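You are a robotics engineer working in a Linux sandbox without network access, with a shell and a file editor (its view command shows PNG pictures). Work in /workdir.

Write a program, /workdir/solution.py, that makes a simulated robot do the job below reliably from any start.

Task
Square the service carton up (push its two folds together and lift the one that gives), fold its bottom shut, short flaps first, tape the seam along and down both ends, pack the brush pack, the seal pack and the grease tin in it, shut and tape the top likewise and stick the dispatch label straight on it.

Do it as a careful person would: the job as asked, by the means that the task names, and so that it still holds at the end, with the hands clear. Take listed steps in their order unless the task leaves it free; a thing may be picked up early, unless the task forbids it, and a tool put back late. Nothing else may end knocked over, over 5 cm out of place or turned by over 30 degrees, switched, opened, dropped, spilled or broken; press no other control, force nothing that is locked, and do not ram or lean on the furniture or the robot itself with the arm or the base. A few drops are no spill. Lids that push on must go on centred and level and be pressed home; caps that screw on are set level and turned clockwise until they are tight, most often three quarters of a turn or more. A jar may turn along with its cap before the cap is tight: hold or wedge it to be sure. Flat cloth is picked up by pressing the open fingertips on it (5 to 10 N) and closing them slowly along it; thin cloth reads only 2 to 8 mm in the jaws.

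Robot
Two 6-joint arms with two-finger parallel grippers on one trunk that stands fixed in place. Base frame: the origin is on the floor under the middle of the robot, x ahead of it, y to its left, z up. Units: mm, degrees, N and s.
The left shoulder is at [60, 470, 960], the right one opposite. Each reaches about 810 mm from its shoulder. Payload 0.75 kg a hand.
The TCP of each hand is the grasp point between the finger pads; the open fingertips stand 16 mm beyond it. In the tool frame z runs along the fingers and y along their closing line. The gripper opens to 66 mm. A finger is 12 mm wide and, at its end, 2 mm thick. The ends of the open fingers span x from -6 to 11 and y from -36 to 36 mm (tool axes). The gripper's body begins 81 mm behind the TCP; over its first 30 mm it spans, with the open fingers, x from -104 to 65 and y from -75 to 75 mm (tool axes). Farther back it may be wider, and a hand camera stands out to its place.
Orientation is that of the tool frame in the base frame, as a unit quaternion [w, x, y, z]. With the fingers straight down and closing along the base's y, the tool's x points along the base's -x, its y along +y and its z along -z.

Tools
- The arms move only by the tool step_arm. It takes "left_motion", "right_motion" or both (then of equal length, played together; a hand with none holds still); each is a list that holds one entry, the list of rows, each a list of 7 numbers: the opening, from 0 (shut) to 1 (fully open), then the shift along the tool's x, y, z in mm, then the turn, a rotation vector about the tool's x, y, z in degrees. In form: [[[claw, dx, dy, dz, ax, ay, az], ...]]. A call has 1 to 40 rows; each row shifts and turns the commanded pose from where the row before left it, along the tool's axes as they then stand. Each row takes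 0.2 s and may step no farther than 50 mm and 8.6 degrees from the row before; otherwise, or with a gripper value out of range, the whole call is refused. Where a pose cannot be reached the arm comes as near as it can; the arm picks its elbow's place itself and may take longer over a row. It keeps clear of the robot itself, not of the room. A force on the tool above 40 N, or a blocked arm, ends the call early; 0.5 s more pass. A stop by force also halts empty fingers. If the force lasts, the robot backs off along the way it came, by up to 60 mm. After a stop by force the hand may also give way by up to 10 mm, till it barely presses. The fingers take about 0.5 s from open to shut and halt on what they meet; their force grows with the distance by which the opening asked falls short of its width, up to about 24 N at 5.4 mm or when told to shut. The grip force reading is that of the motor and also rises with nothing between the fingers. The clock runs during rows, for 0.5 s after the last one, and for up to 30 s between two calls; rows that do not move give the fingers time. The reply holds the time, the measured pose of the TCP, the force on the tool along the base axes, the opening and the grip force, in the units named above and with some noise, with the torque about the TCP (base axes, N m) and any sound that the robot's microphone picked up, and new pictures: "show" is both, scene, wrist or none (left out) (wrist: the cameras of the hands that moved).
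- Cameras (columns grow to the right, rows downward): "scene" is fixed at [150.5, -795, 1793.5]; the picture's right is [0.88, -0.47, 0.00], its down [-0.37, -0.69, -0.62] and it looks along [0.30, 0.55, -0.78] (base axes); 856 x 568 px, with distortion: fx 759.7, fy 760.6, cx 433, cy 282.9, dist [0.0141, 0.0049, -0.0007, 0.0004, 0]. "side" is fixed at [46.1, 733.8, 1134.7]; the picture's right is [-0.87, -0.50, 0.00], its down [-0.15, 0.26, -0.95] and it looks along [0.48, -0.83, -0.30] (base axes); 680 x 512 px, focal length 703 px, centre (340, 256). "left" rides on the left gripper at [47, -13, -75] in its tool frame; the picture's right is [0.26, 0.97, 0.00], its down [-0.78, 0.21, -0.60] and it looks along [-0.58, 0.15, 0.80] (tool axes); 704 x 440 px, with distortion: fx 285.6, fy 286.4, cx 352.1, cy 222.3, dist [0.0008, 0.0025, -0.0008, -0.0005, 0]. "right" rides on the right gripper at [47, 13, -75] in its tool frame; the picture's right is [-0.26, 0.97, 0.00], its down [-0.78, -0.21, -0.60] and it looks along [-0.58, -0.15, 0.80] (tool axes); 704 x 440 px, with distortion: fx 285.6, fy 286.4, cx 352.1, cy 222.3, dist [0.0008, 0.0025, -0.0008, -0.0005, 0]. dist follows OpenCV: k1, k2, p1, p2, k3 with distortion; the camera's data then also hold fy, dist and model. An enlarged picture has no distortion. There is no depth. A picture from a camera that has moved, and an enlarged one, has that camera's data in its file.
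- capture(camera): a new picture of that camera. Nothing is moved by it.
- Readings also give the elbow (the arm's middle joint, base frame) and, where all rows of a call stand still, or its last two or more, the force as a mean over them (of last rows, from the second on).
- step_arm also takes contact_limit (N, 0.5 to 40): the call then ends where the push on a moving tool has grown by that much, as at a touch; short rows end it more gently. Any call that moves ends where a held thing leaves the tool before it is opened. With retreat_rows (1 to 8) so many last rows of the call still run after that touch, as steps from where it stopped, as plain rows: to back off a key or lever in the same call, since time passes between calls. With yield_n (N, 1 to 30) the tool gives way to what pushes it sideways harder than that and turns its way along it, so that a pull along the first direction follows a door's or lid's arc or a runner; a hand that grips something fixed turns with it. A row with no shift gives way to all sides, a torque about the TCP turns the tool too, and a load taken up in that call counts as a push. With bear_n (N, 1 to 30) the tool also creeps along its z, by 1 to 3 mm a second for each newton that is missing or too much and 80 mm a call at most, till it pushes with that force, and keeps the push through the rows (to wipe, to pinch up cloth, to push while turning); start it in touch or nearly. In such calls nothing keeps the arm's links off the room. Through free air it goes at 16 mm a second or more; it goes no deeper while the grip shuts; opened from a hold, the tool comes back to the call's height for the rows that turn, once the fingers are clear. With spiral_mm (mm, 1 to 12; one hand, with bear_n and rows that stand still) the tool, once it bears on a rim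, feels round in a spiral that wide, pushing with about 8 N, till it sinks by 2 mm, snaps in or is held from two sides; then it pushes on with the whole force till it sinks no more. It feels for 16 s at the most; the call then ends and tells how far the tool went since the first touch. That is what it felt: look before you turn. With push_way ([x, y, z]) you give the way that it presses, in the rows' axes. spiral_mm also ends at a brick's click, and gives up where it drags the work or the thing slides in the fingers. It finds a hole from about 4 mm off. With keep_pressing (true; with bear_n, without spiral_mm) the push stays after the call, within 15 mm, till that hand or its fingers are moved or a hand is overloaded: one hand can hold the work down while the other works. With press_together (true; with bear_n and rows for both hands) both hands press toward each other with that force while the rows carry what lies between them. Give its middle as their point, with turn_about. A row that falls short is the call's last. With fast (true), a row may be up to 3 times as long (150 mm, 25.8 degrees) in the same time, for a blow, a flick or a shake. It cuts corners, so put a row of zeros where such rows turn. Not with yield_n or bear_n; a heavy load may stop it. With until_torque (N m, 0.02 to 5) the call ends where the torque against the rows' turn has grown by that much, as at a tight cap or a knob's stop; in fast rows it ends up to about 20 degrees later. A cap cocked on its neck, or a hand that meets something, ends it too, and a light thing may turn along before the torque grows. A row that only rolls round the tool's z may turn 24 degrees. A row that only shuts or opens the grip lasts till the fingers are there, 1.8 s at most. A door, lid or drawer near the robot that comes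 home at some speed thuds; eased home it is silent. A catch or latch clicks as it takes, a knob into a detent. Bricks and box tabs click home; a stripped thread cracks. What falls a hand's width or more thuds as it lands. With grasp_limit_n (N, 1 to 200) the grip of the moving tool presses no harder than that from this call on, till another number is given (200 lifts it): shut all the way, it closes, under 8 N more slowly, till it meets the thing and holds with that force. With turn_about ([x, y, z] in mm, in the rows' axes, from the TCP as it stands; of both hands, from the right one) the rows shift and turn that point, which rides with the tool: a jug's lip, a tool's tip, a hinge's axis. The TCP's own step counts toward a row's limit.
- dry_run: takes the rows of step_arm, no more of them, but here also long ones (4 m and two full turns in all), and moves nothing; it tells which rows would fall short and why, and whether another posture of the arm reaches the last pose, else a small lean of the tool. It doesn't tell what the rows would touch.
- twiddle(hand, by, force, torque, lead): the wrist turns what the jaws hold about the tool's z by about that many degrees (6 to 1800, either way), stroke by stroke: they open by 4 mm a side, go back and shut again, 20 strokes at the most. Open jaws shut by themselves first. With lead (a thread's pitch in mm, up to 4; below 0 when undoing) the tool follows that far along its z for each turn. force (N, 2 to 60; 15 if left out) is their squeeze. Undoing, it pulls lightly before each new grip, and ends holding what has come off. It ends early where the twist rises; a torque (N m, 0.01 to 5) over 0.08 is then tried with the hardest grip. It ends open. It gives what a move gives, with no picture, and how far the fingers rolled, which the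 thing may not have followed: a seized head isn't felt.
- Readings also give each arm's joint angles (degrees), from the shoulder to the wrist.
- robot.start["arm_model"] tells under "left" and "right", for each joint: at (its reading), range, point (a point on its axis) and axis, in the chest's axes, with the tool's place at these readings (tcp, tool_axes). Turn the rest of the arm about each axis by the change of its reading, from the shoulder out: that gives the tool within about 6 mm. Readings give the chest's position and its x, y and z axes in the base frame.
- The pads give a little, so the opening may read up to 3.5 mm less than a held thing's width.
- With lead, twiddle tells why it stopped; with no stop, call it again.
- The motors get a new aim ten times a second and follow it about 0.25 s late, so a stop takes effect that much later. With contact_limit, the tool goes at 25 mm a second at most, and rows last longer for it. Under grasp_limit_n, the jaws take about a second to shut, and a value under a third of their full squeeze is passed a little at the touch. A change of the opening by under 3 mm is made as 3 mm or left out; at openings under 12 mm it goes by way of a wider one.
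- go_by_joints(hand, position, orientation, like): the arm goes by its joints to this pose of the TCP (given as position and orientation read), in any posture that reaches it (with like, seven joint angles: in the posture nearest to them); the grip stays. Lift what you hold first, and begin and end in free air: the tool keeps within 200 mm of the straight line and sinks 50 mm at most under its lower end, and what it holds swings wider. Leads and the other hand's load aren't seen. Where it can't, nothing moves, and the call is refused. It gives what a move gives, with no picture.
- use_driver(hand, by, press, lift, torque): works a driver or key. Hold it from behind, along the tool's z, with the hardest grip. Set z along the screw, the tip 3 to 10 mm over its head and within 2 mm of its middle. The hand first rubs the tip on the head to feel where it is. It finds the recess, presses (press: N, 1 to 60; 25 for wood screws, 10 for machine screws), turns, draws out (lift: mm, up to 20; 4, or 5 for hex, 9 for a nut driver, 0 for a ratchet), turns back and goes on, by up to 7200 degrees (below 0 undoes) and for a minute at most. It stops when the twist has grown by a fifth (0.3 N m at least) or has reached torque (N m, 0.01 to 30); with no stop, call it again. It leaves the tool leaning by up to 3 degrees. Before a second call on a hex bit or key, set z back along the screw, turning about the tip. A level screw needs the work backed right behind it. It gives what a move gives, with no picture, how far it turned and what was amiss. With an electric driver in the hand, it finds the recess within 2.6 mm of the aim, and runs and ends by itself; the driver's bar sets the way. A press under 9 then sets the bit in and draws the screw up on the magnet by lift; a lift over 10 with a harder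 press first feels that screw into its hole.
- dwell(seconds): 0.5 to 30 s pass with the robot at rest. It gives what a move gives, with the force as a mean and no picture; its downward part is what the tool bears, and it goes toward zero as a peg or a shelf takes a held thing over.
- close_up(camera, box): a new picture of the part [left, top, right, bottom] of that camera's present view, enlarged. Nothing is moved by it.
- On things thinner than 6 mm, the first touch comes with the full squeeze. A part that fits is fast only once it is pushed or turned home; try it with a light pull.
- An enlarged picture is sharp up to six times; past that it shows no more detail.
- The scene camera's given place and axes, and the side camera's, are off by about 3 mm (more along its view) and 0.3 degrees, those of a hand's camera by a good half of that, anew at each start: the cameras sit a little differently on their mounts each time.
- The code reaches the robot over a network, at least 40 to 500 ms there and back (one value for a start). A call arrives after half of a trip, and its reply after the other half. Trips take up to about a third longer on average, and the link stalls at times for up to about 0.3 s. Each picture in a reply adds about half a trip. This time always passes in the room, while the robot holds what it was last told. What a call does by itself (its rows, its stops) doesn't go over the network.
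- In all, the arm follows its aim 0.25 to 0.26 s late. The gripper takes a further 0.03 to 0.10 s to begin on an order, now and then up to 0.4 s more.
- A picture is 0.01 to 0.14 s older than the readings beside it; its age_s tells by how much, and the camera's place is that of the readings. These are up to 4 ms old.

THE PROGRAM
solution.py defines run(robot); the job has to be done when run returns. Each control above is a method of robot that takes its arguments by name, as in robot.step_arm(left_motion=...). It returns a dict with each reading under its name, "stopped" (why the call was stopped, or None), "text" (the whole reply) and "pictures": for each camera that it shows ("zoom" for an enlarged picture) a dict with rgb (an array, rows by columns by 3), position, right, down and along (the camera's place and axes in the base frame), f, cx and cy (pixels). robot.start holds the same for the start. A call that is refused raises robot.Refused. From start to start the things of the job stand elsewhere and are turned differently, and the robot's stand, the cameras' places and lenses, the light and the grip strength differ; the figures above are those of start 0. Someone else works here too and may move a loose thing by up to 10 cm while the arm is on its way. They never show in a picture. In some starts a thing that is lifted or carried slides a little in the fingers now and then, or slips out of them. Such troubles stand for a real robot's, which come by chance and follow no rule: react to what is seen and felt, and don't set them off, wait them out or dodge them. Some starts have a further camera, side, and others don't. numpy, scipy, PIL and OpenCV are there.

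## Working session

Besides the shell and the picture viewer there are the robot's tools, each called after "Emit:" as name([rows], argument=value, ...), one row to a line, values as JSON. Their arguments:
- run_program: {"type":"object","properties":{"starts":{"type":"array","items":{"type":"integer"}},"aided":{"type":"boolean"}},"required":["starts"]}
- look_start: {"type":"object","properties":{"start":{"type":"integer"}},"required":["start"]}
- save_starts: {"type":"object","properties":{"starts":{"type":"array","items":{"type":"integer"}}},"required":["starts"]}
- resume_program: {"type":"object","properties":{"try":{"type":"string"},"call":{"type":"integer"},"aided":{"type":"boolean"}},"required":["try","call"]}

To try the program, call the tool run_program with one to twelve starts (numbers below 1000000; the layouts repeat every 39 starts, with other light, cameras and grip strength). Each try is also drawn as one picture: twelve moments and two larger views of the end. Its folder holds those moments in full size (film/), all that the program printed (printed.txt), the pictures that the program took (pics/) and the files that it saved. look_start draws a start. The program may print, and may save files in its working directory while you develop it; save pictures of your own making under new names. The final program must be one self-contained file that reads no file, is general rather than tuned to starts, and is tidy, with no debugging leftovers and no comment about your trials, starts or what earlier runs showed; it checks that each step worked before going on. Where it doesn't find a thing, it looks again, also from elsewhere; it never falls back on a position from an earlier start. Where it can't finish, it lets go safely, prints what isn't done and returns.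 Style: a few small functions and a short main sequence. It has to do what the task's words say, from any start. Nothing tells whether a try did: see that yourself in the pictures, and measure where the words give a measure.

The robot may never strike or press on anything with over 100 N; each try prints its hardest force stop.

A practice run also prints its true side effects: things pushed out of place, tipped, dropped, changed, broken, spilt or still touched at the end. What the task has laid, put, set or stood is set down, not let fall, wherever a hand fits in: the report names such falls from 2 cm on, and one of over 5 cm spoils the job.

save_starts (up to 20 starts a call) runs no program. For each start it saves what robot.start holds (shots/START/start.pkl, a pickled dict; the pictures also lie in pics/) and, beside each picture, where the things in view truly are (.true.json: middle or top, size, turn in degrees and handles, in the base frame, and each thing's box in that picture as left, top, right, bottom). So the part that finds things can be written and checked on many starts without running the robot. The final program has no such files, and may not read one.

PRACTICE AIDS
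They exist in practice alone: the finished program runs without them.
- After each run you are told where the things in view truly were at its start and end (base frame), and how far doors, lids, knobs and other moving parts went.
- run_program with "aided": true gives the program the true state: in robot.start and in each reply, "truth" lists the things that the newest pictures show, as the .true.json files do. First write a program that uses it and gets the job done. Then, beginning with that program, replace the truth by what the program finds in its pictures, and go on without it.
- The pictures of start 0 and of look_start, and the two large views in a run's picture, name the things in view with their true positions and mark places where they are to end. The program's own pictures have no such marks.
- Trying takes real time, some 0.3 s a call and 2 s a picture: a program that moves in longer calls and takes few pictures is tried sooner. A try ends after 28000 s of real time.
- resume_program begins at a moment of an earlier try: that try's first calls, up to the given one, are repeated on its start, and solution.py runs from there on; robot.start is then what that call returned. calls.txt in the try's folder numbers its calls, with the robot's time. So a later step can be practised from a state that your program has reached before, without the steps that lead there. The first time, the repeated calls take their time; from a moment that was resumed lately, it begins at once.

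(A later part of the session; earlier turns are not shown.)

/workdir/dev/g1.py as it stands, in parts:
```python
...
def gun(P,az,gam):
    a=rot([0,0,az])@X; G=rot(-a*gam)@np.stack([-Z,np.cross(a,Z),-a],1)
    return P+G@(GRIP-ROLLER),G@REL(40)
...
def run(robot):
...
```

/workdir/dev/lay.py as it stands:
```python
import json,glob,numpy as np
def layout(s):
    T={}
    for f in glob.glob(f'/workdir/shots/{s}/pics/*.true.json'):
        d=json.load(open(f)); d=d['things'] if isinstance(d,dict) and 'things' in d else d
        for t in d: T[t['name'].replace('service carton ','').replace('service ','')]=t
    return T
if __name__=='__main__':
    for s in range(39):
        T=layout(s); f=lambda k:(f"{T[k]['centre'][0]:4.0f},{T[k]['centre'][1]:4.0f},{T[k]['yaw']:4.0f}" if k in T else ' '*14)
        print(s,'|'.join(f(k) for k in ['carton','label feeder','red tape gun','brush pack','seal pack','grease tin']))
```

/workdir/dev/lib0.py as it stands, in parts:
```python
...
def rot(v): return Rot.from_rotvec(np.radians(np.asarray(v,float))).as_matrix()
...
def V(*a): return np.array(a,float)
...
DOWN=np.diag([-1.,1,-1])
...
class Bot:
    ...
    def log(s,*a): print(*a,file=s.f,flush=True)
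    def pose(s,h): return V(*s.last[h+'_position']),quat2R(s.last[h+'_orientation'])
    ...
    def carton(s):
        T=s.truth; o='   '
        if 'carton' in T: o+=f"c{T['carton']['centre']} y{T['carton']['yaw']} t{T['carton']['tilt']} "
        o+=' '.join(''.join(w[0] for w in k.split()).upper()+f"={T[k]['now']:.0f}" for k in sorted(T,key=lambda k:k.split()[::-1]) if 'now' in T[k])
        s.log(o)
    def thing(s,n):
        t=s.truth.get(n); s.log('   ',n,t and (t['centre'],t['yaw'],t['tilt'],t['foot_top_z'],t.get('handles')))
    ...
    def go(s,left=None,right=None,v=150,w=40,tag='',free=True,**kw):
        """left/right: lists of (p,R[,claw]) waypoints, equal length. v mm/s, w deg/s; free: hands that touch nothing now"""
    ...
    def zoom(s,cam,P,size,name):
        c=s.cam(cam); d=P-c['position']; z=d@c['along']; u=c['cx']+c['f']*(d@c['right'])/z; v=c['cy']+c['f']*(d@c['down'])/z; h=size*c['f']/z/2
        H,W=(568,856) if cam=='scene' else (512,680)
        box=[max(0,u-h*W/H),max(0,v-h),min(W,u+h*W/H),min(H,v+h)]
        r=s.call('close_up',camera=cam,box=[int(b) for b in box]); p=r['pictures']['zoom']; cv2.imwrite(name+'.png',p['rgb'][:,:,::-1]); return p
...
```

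```bash
cd /workdir; ls; ls dev; cat mk.sh l.sh m.sh
```

```text
__pycache__
dev
l.sh
ls_true.py
m.sh
mk.sh
pics
runs
shots
solution.py
start0
camerr.py
e1.py
e2.py
e3.py
e4.py
g1.py
id.py
lay.py
lib0.py
maps.py
mock.py
t_ik.py
vis.py
#!/bin/bash
cd /workdir; cat $(for f in "$@"; do echo dev/$f.py; done) > solution.py; python3 -m py_compile solution.py
#!/bin/bash
# l.sh [n] [cols]  (P=1 keeps positions)
cd /workdir; d=$(ls -d runs/* | tail -${1:-1} | head -1); echo $d
if [ -z "$P" ]; then sed 's/ p\[[^]]*\]//g; s/ w0.0//g; s/stopped in row/row/; s/the force on the tool//; s/  */ /g' $d/log.txt; else sed 's/  */ /g' $d/log.txt; fi | cut -c1-${2:-150}; tail -5 $d/printed.txt | cut -c1-300
#!/bin/bash
# m.sh cols width names...  (montage from last run)
cd /workdir; d=${RUN:-$(ls -d runs/* | tail -1)}; c=$1; w=$2; shift 2; cd $d
python3 -c "
import sys; sys.path.insert(0,'/workdir/dev')
from vis import *
fs=[f for a in sys.argv[1:] for f in sorted(glob.glob(a+'.png'))]
ims=[]
for f in fs:
    i=cv2.imread(f); i=cv2.resize(i,($w,int(i.shape[0]*$w/i.shape[1])),interpolation=cv2.INTER_AREA); i=(255*(i/255.)**.75).astype(np.uint8); cv2.putText(i,f[:-4],(4,14),0,.5,(0,255,0)); ims.append(i)
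montage(ims,$c,$w)" "$@"
```

```bash
cd /workdir; cat dev/lib0.py; cat dev/e3.py; cat dev/g1.py
```

```text
import numpy as np, cv2, pickle
from scipy.spatial.transform import Rotation as Rot
np.set_printoptions(precision=1, suppress=True, linewidth=200)
def quat2R(q): return Rot.from_quat([q[1],q[2],q[3],q[0]]).as_matrix()
def R2quat(R):
    q=Rot.from_matrix(R).as_quat(); return [float(q[3]),*map(float,q[:3])]
def rv(R): return np.degrees(Rot.from_matrix(R).as_rotvec())
def rot(v): return Rot.from_rotvec(np.radians(np.asarray(v,float))).as_matrix()
def unit(v): v=np.asarray(v,float); return v/np.linalg.norm(v)
def V(*a): return np.array(a,float)
X,Y,Z=np.eye(3)
DOWN=np.diag([-1.,1,-1])
def tool(z,x=None,y=None):
    z=unit(z)
    if x is not None:
        x=unit(x-z*(z@x)); y=np.cross(z,x)
    else:
        y=unit(y-z*(z@y)); x=np.cross(y,z)
    return np.stack([x,y,z],1)
SH={'left':V(60,470,960),'right':V(60,-470,960)}
def ik(side,p,R,flip=False):
    """joint angles (6) and margin; flip = wrist pitch negative"""
    w=p-200*R[:,2]-SH[side]; a=np.degrees(np.arctan2(w[1],w[0])); r=np.hypot(w[0],w[1]); d=np.linalg.norm(w)
    c=(d*d-305.9**2-300**2)/(2*305.9*300); e=np.degrees(np.arccos(np.clip(c,-1,1)))
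    up=np.degrees(np.arctan2(r,w[2])-np.arctan2(300*np.sin(np.radians(e)),305.9+300*np.cos(np.radians(e))))
    q2=up-11.31; q4=e+11.31
    F=rot([0,0,a])@rot([0,q2+q4-90,0]); M=F.T@R@np.array([[0,0,1],[0,1,0],[-1,0,0]]).T@np.eye(3)
    M=F.T@np.stack([R[:,2],R[:,1],-R[:,0]],1)
    q5,q6,q7=Rot.from_matrix(M).as_euler('XYX',degrees=True)
    if flip: q5,q6,q7=(q5+360)%360-180,-q6,(q7+360)%360-180
    s=1 if side=='right' else -1
    return V(s*a,q2,q4,s*q5,q6,s*q7),d
LAG=V(.25,.85,.5,.25,.3,.25); LO=V(-175,-104,2,-175,-105,-175); HI=V(175,70,178,175,126,175)
class Bot:
    def __init__(s,robot):
        s.r=robot; s.last=robot.start; s.f=open('log.txt','a'); s.n=0
        s.cmd={h:s.pose(h) for h in SH}; s.claw={h:float(np.clip(s.last[h+'_width']/66,0,1)) for h in SH}
        s.des={}; s.q={}; s.bad={}; s.lag={h:np.zeros(6) for h in SH}
        for h in SH: s.anchor(h)
        s.cams={}; s.seen={}; s.truth={}; s.note(robot.start)
    def note(s,r):
        s.truth={t['name'].replace('service carton ','').replace('service ',''):t for t in r.get('truth',[])}; s.seen.update(s.truth)
    def log(s,*a): print(*a,file=s.f,flush=True)
    def pose(s,h): return V(*s.last[h+'_position']),quat2R(s.last[h+'_orientation'])
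    def call(s,name,**kw):
        r=getattr(s.r,name)(**kw); s.n+=1; s.note(r)
        if 'left_position' in r: s.last=r
        return r
    def show(s,tag='',hands=SH):
        o=f"#{s.n} {tag} t{s.last['time_s']:.0f}"
        for h in hands:
            p,R=s.pose(h); o+=f" {h[0].upper()} p{p} e{p-s.des[h][0]} r{np.linalg.norm(rv(R@s.des[h][1].T)):.1f} F{V(*s.last[h+'_wrist_force'])} w{s.last[h+'_width']}"
        if s.last['stopped']: o+=' STOP '+str(s.last['stopped'])[:110]
        s.log(o)
    def carton(s):
        T=s.truth; o='   '
        if 'carton' in T: o+=f"c{T['carton']['centre']} y{T['carton']['yaw']} t{T['carton']['tilt']} "
        o+=' '.join(''.join(w[0] for w in k.split()).upper()+f"={T[k]['now']:.0f}" for k in sorted(T,key=lambda k:k.split()[::-1]) if 'now' in T[k])
        s.log(o)
    def thing(s,n):
        t=s.truth.get(n); s.log('   ',n,t and (t['centre'],t['yaw'],t['tilt'],t['foot_top_z'],t.get('handles')))
    def joints(s,h): return np.delete(s.last[h+'_joint angles'],2)
    def near(s,h,p,R,q0):
        c=[ik(h,p,R,f)[0] for f in(0,1)]
        return min(c,key=lambda q:np.abs(q-q0)[3:].sum())
    def anchor(s,h):
        s.des[h]=s.pose(h); s.q[h]=s.near(h,*s.des[h],s.joints(h)); s.cmd[h]=chain(h,s.q[h]+s.lag[h])[2:]
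    def go(s,left=None,right=None,v=150,w=40,tag='',free=True,**kw):
        """left/right: lists of (p,R[,claw]) waypoints, equal length. v mm/s, w deg/s; free: hands that touch nothing now"""
        paths={h:(P if isinstance(P,list) else [P]) for h,P in(('left',left),('right',right)) if P is not None}
        for h in paths:
            if free is True or free==h: s.anchor(h)
        rows={h:[] for h in paths}; st={h:[] for h in paths}
        for k in range(len(next(iter(paths.values())))):
            n=1
            for h,P in paths.items():
                p,R=P[k][:2]; n=max(n,np.linalg.norm(p-s.des[h][0])/min(v*.2,28),np.linalg.norm(rv(s.des[h][1].T@R))/min(w*.2,6))
            n=int(np.ceil(n-1e-6))
            for h,P in paths.items():
                p,R=P[k][:2]; p0,R0=s.des[h]; t=rv(R0.T@R)
                if len(P[k])>2: s.claw[h]=P[k][2]
                for i in range(1,n+1):
                    s.des[h]=(p0+(p-p0)*i/n,R0@rot(t*i/n)); q=s.near(h,*s.des[h],s.q[h])
                    if ik(h,*s.des[h])[1]>604 or np.any(q<LO) or np.any(q>HI) or np.abs(q-s.q[h]).max()>25: s.bad[h]=q
                    s.lag[h]=np.clip(s.lag[h]+(q-s.q[h])*LAG/.12,-LAG,LAG); s.q[h]=q
                    pc,Rc=chain(h,q+s.lag[h])[2:]; a=s.cmd[h][1].T@(pc-s.cmd[h][0]); a*=min(1,49.5/max(1e-6,np.linalg.norm(a))); r=rv(s.cmd[h][1].T@Rc); r*=min(1,8.5/max(1e-6,np.linalg.norm(r)))
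                    rows[h].append([float(s.claw[h]),*map(float,a),*map(float,r)]); s.cmd[h]=(s.cmd[h][0]+s.cmd[h][1]@a,s.cmd[h][1]@rot(r))
        for h in list(s.bad): s.log('   !! limit',h,s.bad.pop(h))
        N=len(next(iter(rows.values()))); show=kw.pop('show',None)
        for i in range(0,N,40):
            k2=dict(kw)
            if show and i+40>=N: k2['show']=show
            r=s.call('step_arm',**{h+'_motion':[rows[h][i:i+40]] for h in paths},**k2)
            if not r['stopped'] and 'out of reach' in r['text']: r['stopped']=[l for l in r['text'].split('\n') if 'out of reach' in l][0]
            if r['stopped']: break
        s.show(tag,paths)
        if r['stopped'] or 'bear_n' in kw or 'yield_n' in kw:
            for h in paths: s.lag[h]=s.lag[h]*0; s.anchor(h)
        ex=[l for l in r['text'].split('\n') if not l.startswith(('left_','right_','time_s','chest','left joints','right joints','stops so far'))]
        if ex and not r['stopped']: s.log('    >>',' | '.join(ex)[:400])
        return r
    def grip(s,h,c,n=4,**kw):
        return s.go(**{h:[(*s.des[h],c)]*n},tag='grip',free=False,**kw)
    def swing(s,h,p,R,flip=False,**kw):
        q0=s.near(h,*s.pose(h),s.joints(h)); q1=ik(h,p,R,flip)[0]; n=int(np.abs(q1-q0).max()/4)+1
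        return s.go(**{h:[chain(h,q0+(q1-q0)*i/n)[2:] for i in range(1,n+1)]},**{'v':250,**kw})
    def jump(s,h,p,R,like=None):
        kw={'like':[float(x) for x in like]} if like is not None else {}
        r=s.call('go_by_joints',hand=h,position=[float(x) for x in p],orientation=R2quat(R),**kw); s.des[h]=(V(*p),R); s.show('jump',[h]); s.lag[h]*=0; s.anchor(h); return r #,[h]); return r
    def pic(s,cam,name=None):
        r=s.call('capture',camera=cam); p=r['pictures'][cam]
        if name: cv2.imwrite(name+'.png',p['rgb'][:,:,::-1])
        return p
    def cam(s,cam):
        if cam not in s.cams: s.cams[cam]=s.r.start.get('pictures',{}).get(cam) or s.pic(cam)
        return s.cams[cam]
    def zoom(s,cam,P,size,name):
        c=s.cam(cam); d=P-c['position']; z=d@c['along']; u=c['cx']+c['f']*(d@c['right'])/z; v=c['cy']+c['f']*(d@c['down'])/z; h=size*c['f']/z/2
        H,W=(568,856) if cam=='scene' else (512,680)
        box=[max(0,u-h*W/H),max(0,v-h),min(W,u+h*W/H),min(H,v+h)]
        r=s.call('close_up',camera=cam,box=[int(b) for b in box]); p=r['pictures']['zoom']; cv2.imwrite(name+'.png',p['rgb'][:,:,::-1]); return p
    def snap(s,name,P,size=450):
        s.zoom('scene',P,size,name+'_a'); s.zoom('side',P,size,name+'_b'); s.carton()
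def chain(side,q):
    """joint axes, points, TCP pose"""
    s=1 if side=='right' else -1; p=SH[side].copy(); R=np.eye(3); A=[];P=[]
    for a,t,l in zip([Z*s,Y,Y,X*s,Y,X*s],q-V(0,0,90,0,0,0),[0*X,V(60,0,300),V(300,0,0),0*X,V(200,0,0),0*X]):
        A.append(R@a); P.append(p); R=R@rot(a*t); p=p+R@l
    return np.array(A),np.array(P),p,np.stack([-R[:,2],R[:,1],R[:,0]],1)
def jac(side,q):
    A,P,p,R=chain(side,q); return np.hstack([np.cross(A,p-P)/1000,A])
def tip(p,R,y=0): return (p-R@V(2,y,16),R)
def run(robot):
    b=Bot(robot); c=b.truth['carton']; u=rot([0,0,c['yaw']])@X; n=np.cross(Z,u); o=V(*c['centre'][:2],0)-110*u-25*n
    def RL(t): return tool(rot(n*-t)@-Z,x=-n)
    def RR(t): return tool(rot(n*t)@-Z,x=-n)
    def L(s,z,t): return (*tip(o+s*u+z*Z,RL(t)),0)
    def Rr(s,z,t): return (*tip(o+s*u+z*Z,RR(t)),0)
    def st():
        T=b.truth; b.log('    ',T['carton']['centre'],T['carton']['tilt'],[T[k]['now'] for k in T if 'wall' in k]); return max(b.truth[k]['now']%176 for k in b.truth if k in('left wall','right wall'))
    M=o+185*u+780*Z; TL=33
    b.go(left=L(-20,860,15)); b.go(left=L(-20,756,15),v=100); b.go(left=L(-20,728,15),v=25,contact_limit=10)
    z=b.pose('left')[0][2]-L(0,0,15)[0][2]; b.go(left=L(30,z,15),v=40,free=False); b.go(left=L(15,770,TL),v=40,free=False)
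    c=b.truth['carton']; u=rot([0,0,c['yaw']])@X; n=np.cross(Z,u); o=V(*c['centre'][:2],0)-110*u-25*n; st()
    b.go(right=Rr(395,860,33))
    b.go(left=L(-20,756,TL),right=Rr(395,756,33),v=100)
    b.go(left=L(-20,728,TL),v=25,contact_limit=10)
    b.go(right=Rr(395,728,33),v=25,contact_limit=10)
    zl=b.pose('left')[0][2]-L(0,0,TL)[0][2]; zr=b.pose('right')[0][2]-Rr(0,0,33)[0][2]
    b.log(zl,zr)
    t,z=33,8
    b.go(left=L(-20,zl-1,TL),right=Rr(395,zr+z,t),v=40)
    b.go(left=L(12,zl-1,TL),right=Rr(358,zr+z,t),v=25,free=False); st()
    b.go(left=L(14,zl-1,TL),right=Rr(356,zr+z+20,t),v=25,free=False); st()
    def arc(th,d,t):
        a=np.radians(th); ph=np.arctan2(150*np.sin(a),220+150*np.cos(a)) if th<76 else np.radians(70)
        return Rr(220+150*np.cos(a)-d*np.cos(ph)+3*np.sin(a),zr+2+150*np.sin(a)-d*np.sin(ph),t)
    P=[(20,7,30),(30,5,25),(45,4,20),(60,4,12),(75,4,5)]
    b.go(left=[L(d,zl-1,TL+th*.1) for th,d,t in P],right=[arc(*p) for p in P],v=50,free=False); st()
    b.go(left=[L(-15,zl+15,TL+7),L(-70,zl+90,TL),L(-130,zl+220,TL)],v=100,free=False); st()
    for th in (90,105,120): b.go(right=arc(th,5,0),v=40,free=False,tag=str(th)); st()
    b.snap('s',M,480)
    b.go(right=[arc(th,d,0) for th,d in [(110,3),(100,0),(92,-5),(88,-40)]],v=30,free=False); st()
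    b.call('dwell',seconds=5); st()
    b.snap('t',M,480)
def tip(p,R,y=0): return (p-R@V(2,y,16),R)
ROLLER=V(141.5,-50.5,0); GRIP=V(-40,-17.5,-5)
def REL(t): return rot(Y*-t)@tool(-Z,x=-X)
def gun(P,az,gam):
    a=rot([0,0,az])@X; G=rot(-a*gam)@np.stack([-Z,np.cross(a,Z),-a],1)
    return P+G@(GRIP-ROLLER),G@REL(40)
def getgun(b):
    b.go(right=(V(400,-430,1000),DOWN,1)); b.pic('right')
    g=b.seen.get('red tape gun',{'centre':[550,-436],'yaw':-9}); G=rot([0,0,g['yaw']]); o=V(*g['centre'][:2],769); R=G@REL(35); p=o+G@GRIP
    b.go(right=(p+70*Z,R,.65),v=100); b.go(right=(p,R),v=60); b.grip('right',0,5)
    b.go(right=[(p+80*Z,R),(V(430,-430,1050),R)],v=100); b.pic('right'); b.thing('red tape gun')
def run(robot):
    b=Bot(robot); b.claw={'left':0,'right':0}; b.go(left=(b.pose('left')[0]+V(0,0,-3),b.pose('left')[1]),free=False)
    u=rot([0,0,-100])@X; n=np.cross(Z,u); o=V(435,-66,764)-110*u
    az=80; d=rot([0,0,az+90])@X
    for k,(s,m,gam,over,L) in enumerate([(340,40,0,7,60),(320,50,-36,4,60),(300,20,45,4,60),(280,-20,0,4,-60),(260,135,0,4,50),(135,70,0,4,60)]):
        P=o+s*u+m*n
        b.go(right=gun(P+25*Z,az,gam)); b.go(right=gun(P-20*Z,az,gam),v=25,contact_limit=6); P[2]=b.pose('right')[0][2]-gun(P*0,az,gam)[0][2]; b.log('case',k,P)
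        b.go(right=[gun(P-over*Z,az,gam)]*6,v=25,free=False)
        b.go(right=gun(P+L*d-over*Z,az,gam),v=30,free=False,tag='roll'); b.go(right=gun(P+L*d*1.3+30*Z,az,gam),v=40,free=False,tag='up')
        b.zoom('side',P+L*d/2+20*Z,220,f'a{k}')
    b.go(right=gun(V(480,-400,900),az,0)); b.snap('z',o+200*u,400)
```

View /workdir/start0/pics/000_scene.png

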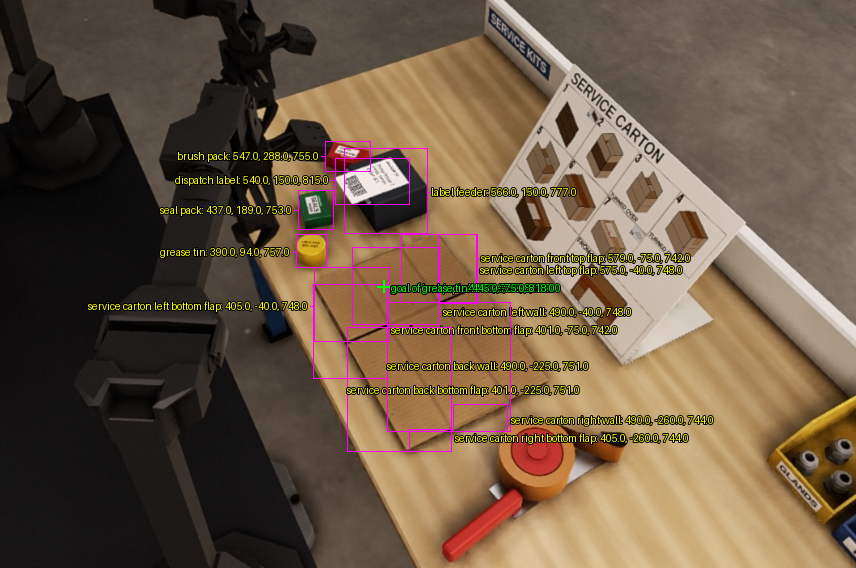

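```bash
cd /workdir; ls runs; ls runs/003*/ runs/004*/ runs/005*/ | head -60; python3 dev/lay.py | head -45
```

```text
003_start0
004_start0
005_start0
006_start0
007_start0
007_start5
008_start7
009_start7
010_start0
011_start1
012_start1
013_start1
014_start1
015_start1
016_start1
017_start1
018_start1
019_start1
020_start1
021_start1
022_start1
023_start1
024_start1
runs/003_start0/:
calls.txt
edge.png
feed.png
feed2.png
film
film.png
gun.png
gun2.png
leaf1.png
leaf2.png
leaf3.png
pics
printed.txt
solution.py

runs/004_start0/:
calls.txt
film
film.png
pics
printed.txt
solution.py

runs/005_start0/:
calls.txt
film
film.png
h1.png
h2.png
h3.png
h4.png
h5.png
h6.png
log.txt
pics
printed.txt
solution.py
0  490, -75, -90| 566, 150, -90|              | 547, 288, 131| 437, 189,-103| 390,  94, -34
1  435, -66,-100| 551, 217, -91|              | 335, 120,  16| 433, 399,-142| 553, 334,  23
2  354,-275, -97|              | 447,-612, -12| 306, 189,  71| 288,  50, 180| 302, -99,-169
3  480,-162, -79| 569,  93, -70|              | 378,  35, -43| 435, 185,  82| 547, 266,  74
4  490,-175, -90| 566,  50, -90|              | 395,  10,  -6| 395,  95,   7| 386, 198,  -5
5  455,-137, -63| 546,  99, -81|              | 425, 149,-113| 520, 226, 100| 500, 329,  67
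6  426,-293,-101|              |              | 390, 146,  69| 292,-101, 168| 292,  79,-111
7  460,-196, -98| 478,  80, -81|              | 350,  64,-108| 416, 264, 115| 592, 222, 180
8               | 581, -28, -84|              | 385, -53, -69| 403,  71,-115| 517, 129, 125
9  437,-236, -63| 571, -25, -91|              | 292, -99, -89| 436,  50,-124| 416, 160, 142
10  484,-246, -96| 495,  45, -60|              | 341, -29,   4| 326,  68,  -7| 335, 145,  80
11  490,-125, -90| 566, 100, -90|              | 395,  60,  -6| 361, 140,  71| 362, 260,  18
12               |              |              | 336,  43,  26| 483, 193,  78| 386, 166,-111
13  412,-256, -75| 598, -20,-111|              | 445, -44,  57| 606, 123,-166| 468,  61, 131
14               |              |              | 550, 151,  87| 434, 122,-134| 400, -35, -47
15  495,-100,-103| 589, 155, -83|              | 362, 147, -49| 409, 282,  -6| 364, 364,-124
16  490,-175, -90| 566,  50, -90|              | 433,   1, -93| 498, 192, -44| 408, 209, 148
17  440,-125, -90| 516, 100, -90|              | 303,  32, -78| 403, 181,  15| 303, 224, -46
18  444,-225, -98| 538,  60, -98|              | 327, -26,  61| 353, 134, 116| 516, 195,-123
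19  409,-250, -69| 462,  -6, -84|              | 409, 125,  74| 322,  97, 176| 482, 248, -86
20  484,-120,-110| 622,  96,-102|              | 410, 250, -95| 442, 102, 127| 489, 282, -77
21  401,-198, -94| 518,  88,-110|              | 335,  25,  84| 298, 150,  -2| 403, 251, 136
22  433,-195,-102|              |              | 377,  53,-129| 319, 177, 153| 470, 257, 161
23  436,-185, -99| 472,  23, -98|              | 357, 152,  13| 336, 295,  58| 555, 202, 141
24  341, -97,-102| 442, 138,-108|              | 293, 130,-103| 423, 265,   0| 454, 364, -72
25  440,-175, -90| 516,  50, -90|              | 419, 259,-136| 394,  10,  10| 521, 164, 105
26  432,-187, -95|              |              | 596, 182, 134| 463, 134, -48| 430,  17, -18
27  460,-240, -61|              |              | 408, -65, -16| 373,  60, 151| 398, 201,  18
28  461,-168, -60| 590,  66, -87|              | 469,  47,-105| 556, 233,-166| 426, 234,-128
29  460,-236, -80| 572, -17, -98|              | 356,   1,  23| 320, 146,-124| 462, 184, -98
30               | 608,  95, -94|              | 454,  67, 150| 477, 187,   5| 456, 291, 162
31  438,-176, -82| 444,  99, -82|              | 317,  49,   1| 314, 159,-126| 422, 261, -79
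32  496,-150, -97| 533, 132, -87|              | 404,  49, -12| 395, 209, -70| 547, 284, 129
33  440,-225, -90| 516,   0, -90|              | 419, 194,-172| 297, 142, -98| 467, 108,  23
34  513,-198,-124| 544,  95,-101|              | 405,  55,  36| 370, 175, -69| 494, 222, -80
35  417,-114, -88| 516, 100, -90|              | 497, 232,-100| 366, 116, -73| 346, 231, 120
36  380,-224, -65| 486,  94, -99|              | 374, -37,  -7| 332,  88, 139| 341, 264,-160
37  402,-241,-102| 476,  53, -78|              | 336, -70, -12| 316,  51,  14| 402, 195, -55
38  440,-125, -90| 516, 100, -90|              | 425, 316, -18| 294, 198,   2| 410, 221,-177
```

```bash
cd /workdir; RUN=runs/003_start0 ./m.sh 2 800 leaf1 leaf2 gun gun2
```

```text
(no output)
```

View /tmp/m.png

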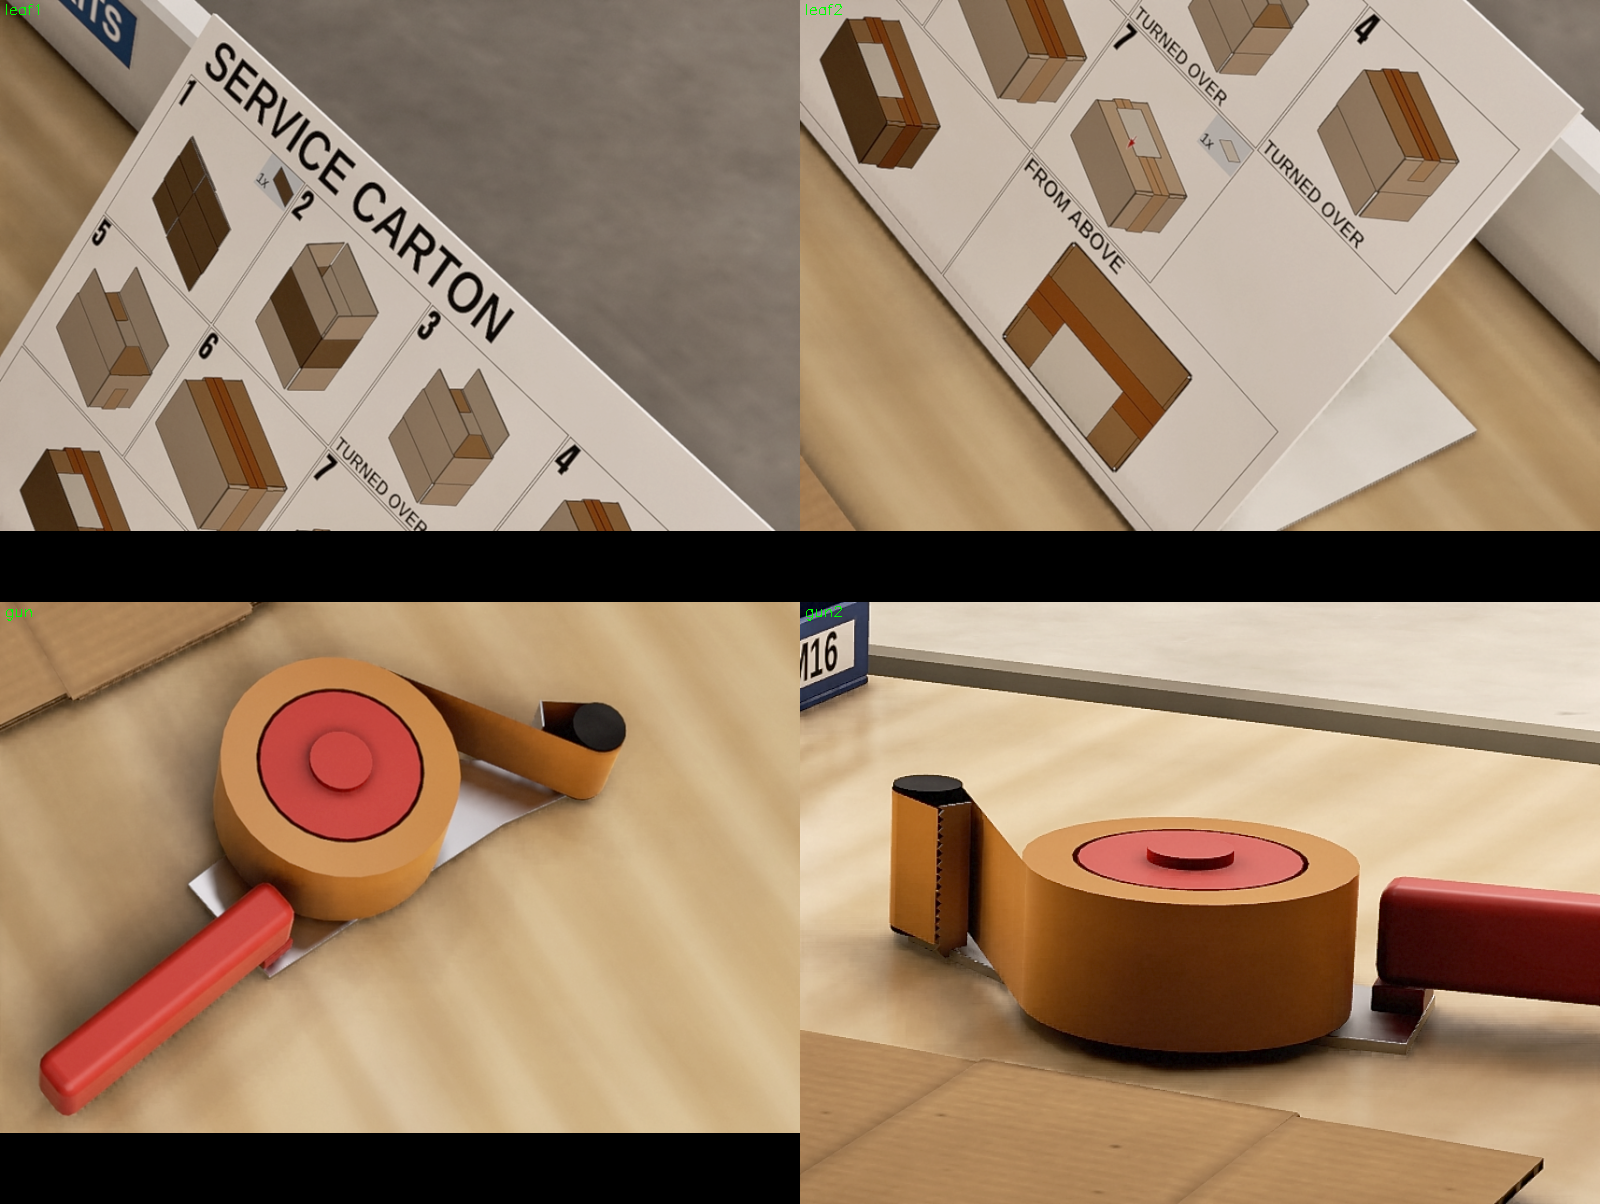

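```bash
cd /workdir; python3 - <<'E'
s=open('dev/g1.py').read()
s=s[:s.index('def run(robot)')]
open('dev/g0.py','w').write(s)
open('dev/g2.py','w').write('''def run(robot):
    b=Bot(robot); b.claw={'left':0,'right':0}; b.go(left=(b.pose('left')[0]+V(0,0,-3),b.pose('left')[1]),free=False)
    u=rot([0,0,-100])@X; n=np.cross(Z,u); o=V(435,-66,764)-110*u
    b.go(left=(V(300,330,1000),DOWN))
    az=80; d=rot([0,0,az+90])@X
    for k,(s,m,gam,over,L) in enumerate([(75,45,0,5,100),(75,10,30,7,50),(75,10,-30,7,50)]):
        P=o+s*u+m*n
        b.go(right=gun(P+25*Z,az,gam)); b.go(right=gun(P-20*Z,az,gam),v=25,contact_limit=6); P[2]=b.pose('right')[0][2]-gun(P*0,az,gam)[0][2]; b.log('case',k,P)
        b.go(right=[gun(P-over*Z,az,gam)]*6,v=25,free=False)
        b.go(right=gun(P+L*d-over*Z,az,gam),v=30,free=False,tag='roll'); b.zoom('side',P+L*d/2+20*Z,260,f'r{k}'); b.go(right=gun(P+L*d*1.3+30*Z,az,gam),v=40,free=False,tag='up')
        b.zoom('side',P+L*d/2+20*Z,260,f'a{k}'); b.thing('red tape gun'); b.carton()
''')
E
./mk.sh lib0 g0 g2; sed -n 1,40p dev/mock.py
```

```text
"""ideal offline robot: python3 dev/mock.py START -> runs solution.py, prints limit warnings"""
import sys,os,pickle,json,glob,importlib.util,numpy as np
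sys.path.insert(0,'/workdir/dev')
from scipy.spatial.transform import Rotation as Rot
class Mock:
    class Refused(Exception): pass
    def __init__(s,n,m):
        s.m=m; s.start=pickle.load(open(f'/workdir/shots/{n}/start.pkl','rb')); T={}
        for f in glob.glob(f'/workdir/shots/{n}/pics/*.true.json'):
            d=json.load(open(f)); d=d['things'] if isinstance(d,dict) and 'things' in d else d
            for t in d: T[t['name']]=t
        if n==1: T['red tape gun']={'name':'red tape gun','centre':[550,-436,769],'yaw':-9,'tilt':0,'foot_top_z':[740,798]}
        s.start['truth']=list(T.values()); s.r={k:v for k,v in s.start.items() if k!='pictures'}; s.r['text']=''
    def put(s,h,p,R):
        q=s.m.Bot.near(None,h,p,R,np.delete(s.r[h+'_joint angles'],2))
        s.r[h+'_position']=list(p); s.r[h+'_orientation']=s.m.R2quat(R); s.r[h+'_joint angles']=list(np.insert(q,2,0))
    def step_arm(s,**k):
        for h in('left','right'):
            for row in k.get(h+'_motion',[[]])[0]:
                p=np.array(s.r[h+'_position']); R=s.m.quat2R(s.r[h+'_orientation']); s.put(h,p+R@row[1:4],R@s.m.rot(row[4:])); s.r[h+'_width']=66*row[0]
        s.r['time_s']+=.5+.2*max(len(k.get(h+'_motion',[[]])[0]) for h in('left','right')); return dict(s.r)
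    def go_by_joints(s,hand,position,orientation,like=None):
        if like: s.r[hand+'_joint angles']=list(like)
        s.put(hand,np.array(position),s.m.quat2R(orientation)); return dict(s.r)
    def dwell(s,**k): return dict(s.r)
    def capture(s,camera,**k): p=s.start['pictures'][camera]; return {'pictures':{camera:p,'zoom':p},'truth':s.r['truth']}
    close_up=capture
if __name__=='__main__':
    os.makedirs('/tmp/mock',exist_ok=True); os.chdir('/tmp/mock'); open('log.txt','w')
    sp=importlib.util.spec_from_file_location('sol','/workdir/solution.py'); m=importlib.util.module_from_spec(sp); sp.loader.exec_module(m)
    m.run(Mock(int(sys.argv[1]),m)); L=open('log.txt').read().split('\n')
    bad=[l+'  @'+next((x for x in L[i:] if x.startswith('#')),'')[:30] for i,l in enumerate(L) if '!!' in l]; print('\n'.join(bad[:12]) or 'no limits')
```

Emit:
resume_program(try="022_start1", call=11, aided=true)

```text
start 1: the program ran to its end; ended at 63 s after 24 calls; force stops 0; side effects: sk gun is still touched; picture: runs/025_start1/film.png
truly, at the start (base frame, mm): service carton middle [435.0, -66.0, 742.0], turned -100.0 degrees; brush pack middle [335.0, 120.0, 755.0], turned 16.0 degrees; service carton inside top [391.0, -59.0, 818.0], turned -100.0 degrees; seal pack middle [433.0, 399.0, 753.0], turned -142.0 degrees; grease tin middle [553.0, 334.0, 757.0], turned 23.0 degrees; dispatch label middle [525.0, 218.0, 815.0], turned -91.0 degrees; label feeder middle [551.0, 217.0, 777.0], turned -91.0 degrees; service carton front bottom flap middle [348.0, -51.0, 742.0], turned to 0.0 degrees (shut 90.0, open 0.0); service carton back bottom flap middle [322.0, -199.0, 751.0], turned to 0.0 degrees (shut 90.0, open 0.0); service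 carton left bottom flap middle [358.0, -17.0, 748.0], turned to 0.0 degrees (shut 90.0, open 0.0); service carton back wall middle [410.0, -214.0, 751.0], turned to 178.0 degrees (shut 90.0, open 0.0); service carton left wall middle [441.0, -32.0, 748.0], turned to 2.0 degrees (shut 90.0, open 0.0); service carton right bottom flap middle [320.0, -234.0, 744.0], turned to -0.0 degrees (shut 90.0, open 0.0); service carton right wall middle [404.0, -249.0, 744.0], turned to 2.0 degrees (shut 90.0, open 0.0); service carton front top flap middle [523.0, -81.0, 742.0], turned to 0.0 degrees (shut 90.0, open 0.0); service carton left top flap middle [525.0, -46.0, 748.0], turned to 0.0 degrees (shut 90.0, open 0.0)
truly, at the end (base frame, mm): service carton middle [426.0, -45.0, 742.0], turned -98.0 degrees; brush pack middle [335.0, 120.0, 755.0], turned 16.0 degrees; service carton inside top [382.0, -39.0, 818.0], turned -98.0 degrees; seal pack middle [433.0, 399.0, 753.0], turned -142.0 degrees; grease tin middle [553.0, 334.0, 757.0], turned 23.0 degrees; dispatch label middle [525.0, 218.0, 815.0], turned -91.0 degrees; red tape gun middle [376.0, -27.0, 919.0], turned -17.0 degrees; service carton left bottom flap middle [347.0, 1.0, 748.0], turned to 0.0 degrees (shut 90.0, open 0.0); service carton front bottom flap middle [338.0, -33.0, 742.0], turned to 0.0 degrees (shut 90.0, open 0.0); service carton left wall middle [431.0, -10.0, 748.0], turned to 2.0 degrees (shut 90.0, open 0.0); service carton back bottom flap middle [318.0, -182.0, 751.0], turned to 0.0 degrees (shut 90.0, open 0.0); service carton left top flap middle [515.0, -21.0, 748.0], turned to 0.3 degrees (shut 90.0, open 0.0); service carton front top flap middle [514.0, -57.0, 742.0],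 turned to 0.0 degrees (shut 90.0, open 0.0); service carton back wall middle [406.0, -193.0, 751.0], turned to 178.0 degrees (shut 90.0, open 0.0); service carton right bottom flap middle [318.0, -217.0, 744.0], turned to -0.0 degrees (shut 90.0, open 0.0); service carton right wall middle [402.0, -228.0, 744.0], turned to 2.0 degrees (shut 90.0, open 0.0)
truly, parts that move: service carton front bottom flap turns from 90 (shut) to 0 (open) degrees: 0 at the start, 0 to 0 on the way, 0 at the end; service carton back bottom flap turns from 90 (shut) to 0 (open) degrees: 0 at the start, 0 to 0 on the way, 0 at the end; service carton left bottom flap turns from 90 (shut) to 0 (open) degrees: 0 at the start, 0 to 0 on the way, 0 at the end; service carton back wall turns from 90 (shut) to 0 (open) degrees: 178 at the start, 178 to 178 on the way, 178 at the end; service carton left wall turns from 90 (shut) to 0 (open) degrees: 2 at the start, 2 to 2 on the way, 2 at the end; service carton right bottom flap turns from 90 (shut) to 0 (open) degrees: -0 at the start, -0 to -0 on the way, -0 at the end; service carton right wall turns from 90 (shut) to 0 (open) degrees: 2 at the start, 2 to 2 on the way, 2 at the end; service carton front top flap turns from 90 (shut) to 0 (open) degrees: 0 at the start, 0 to 0 on the way, 0 at the end
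```

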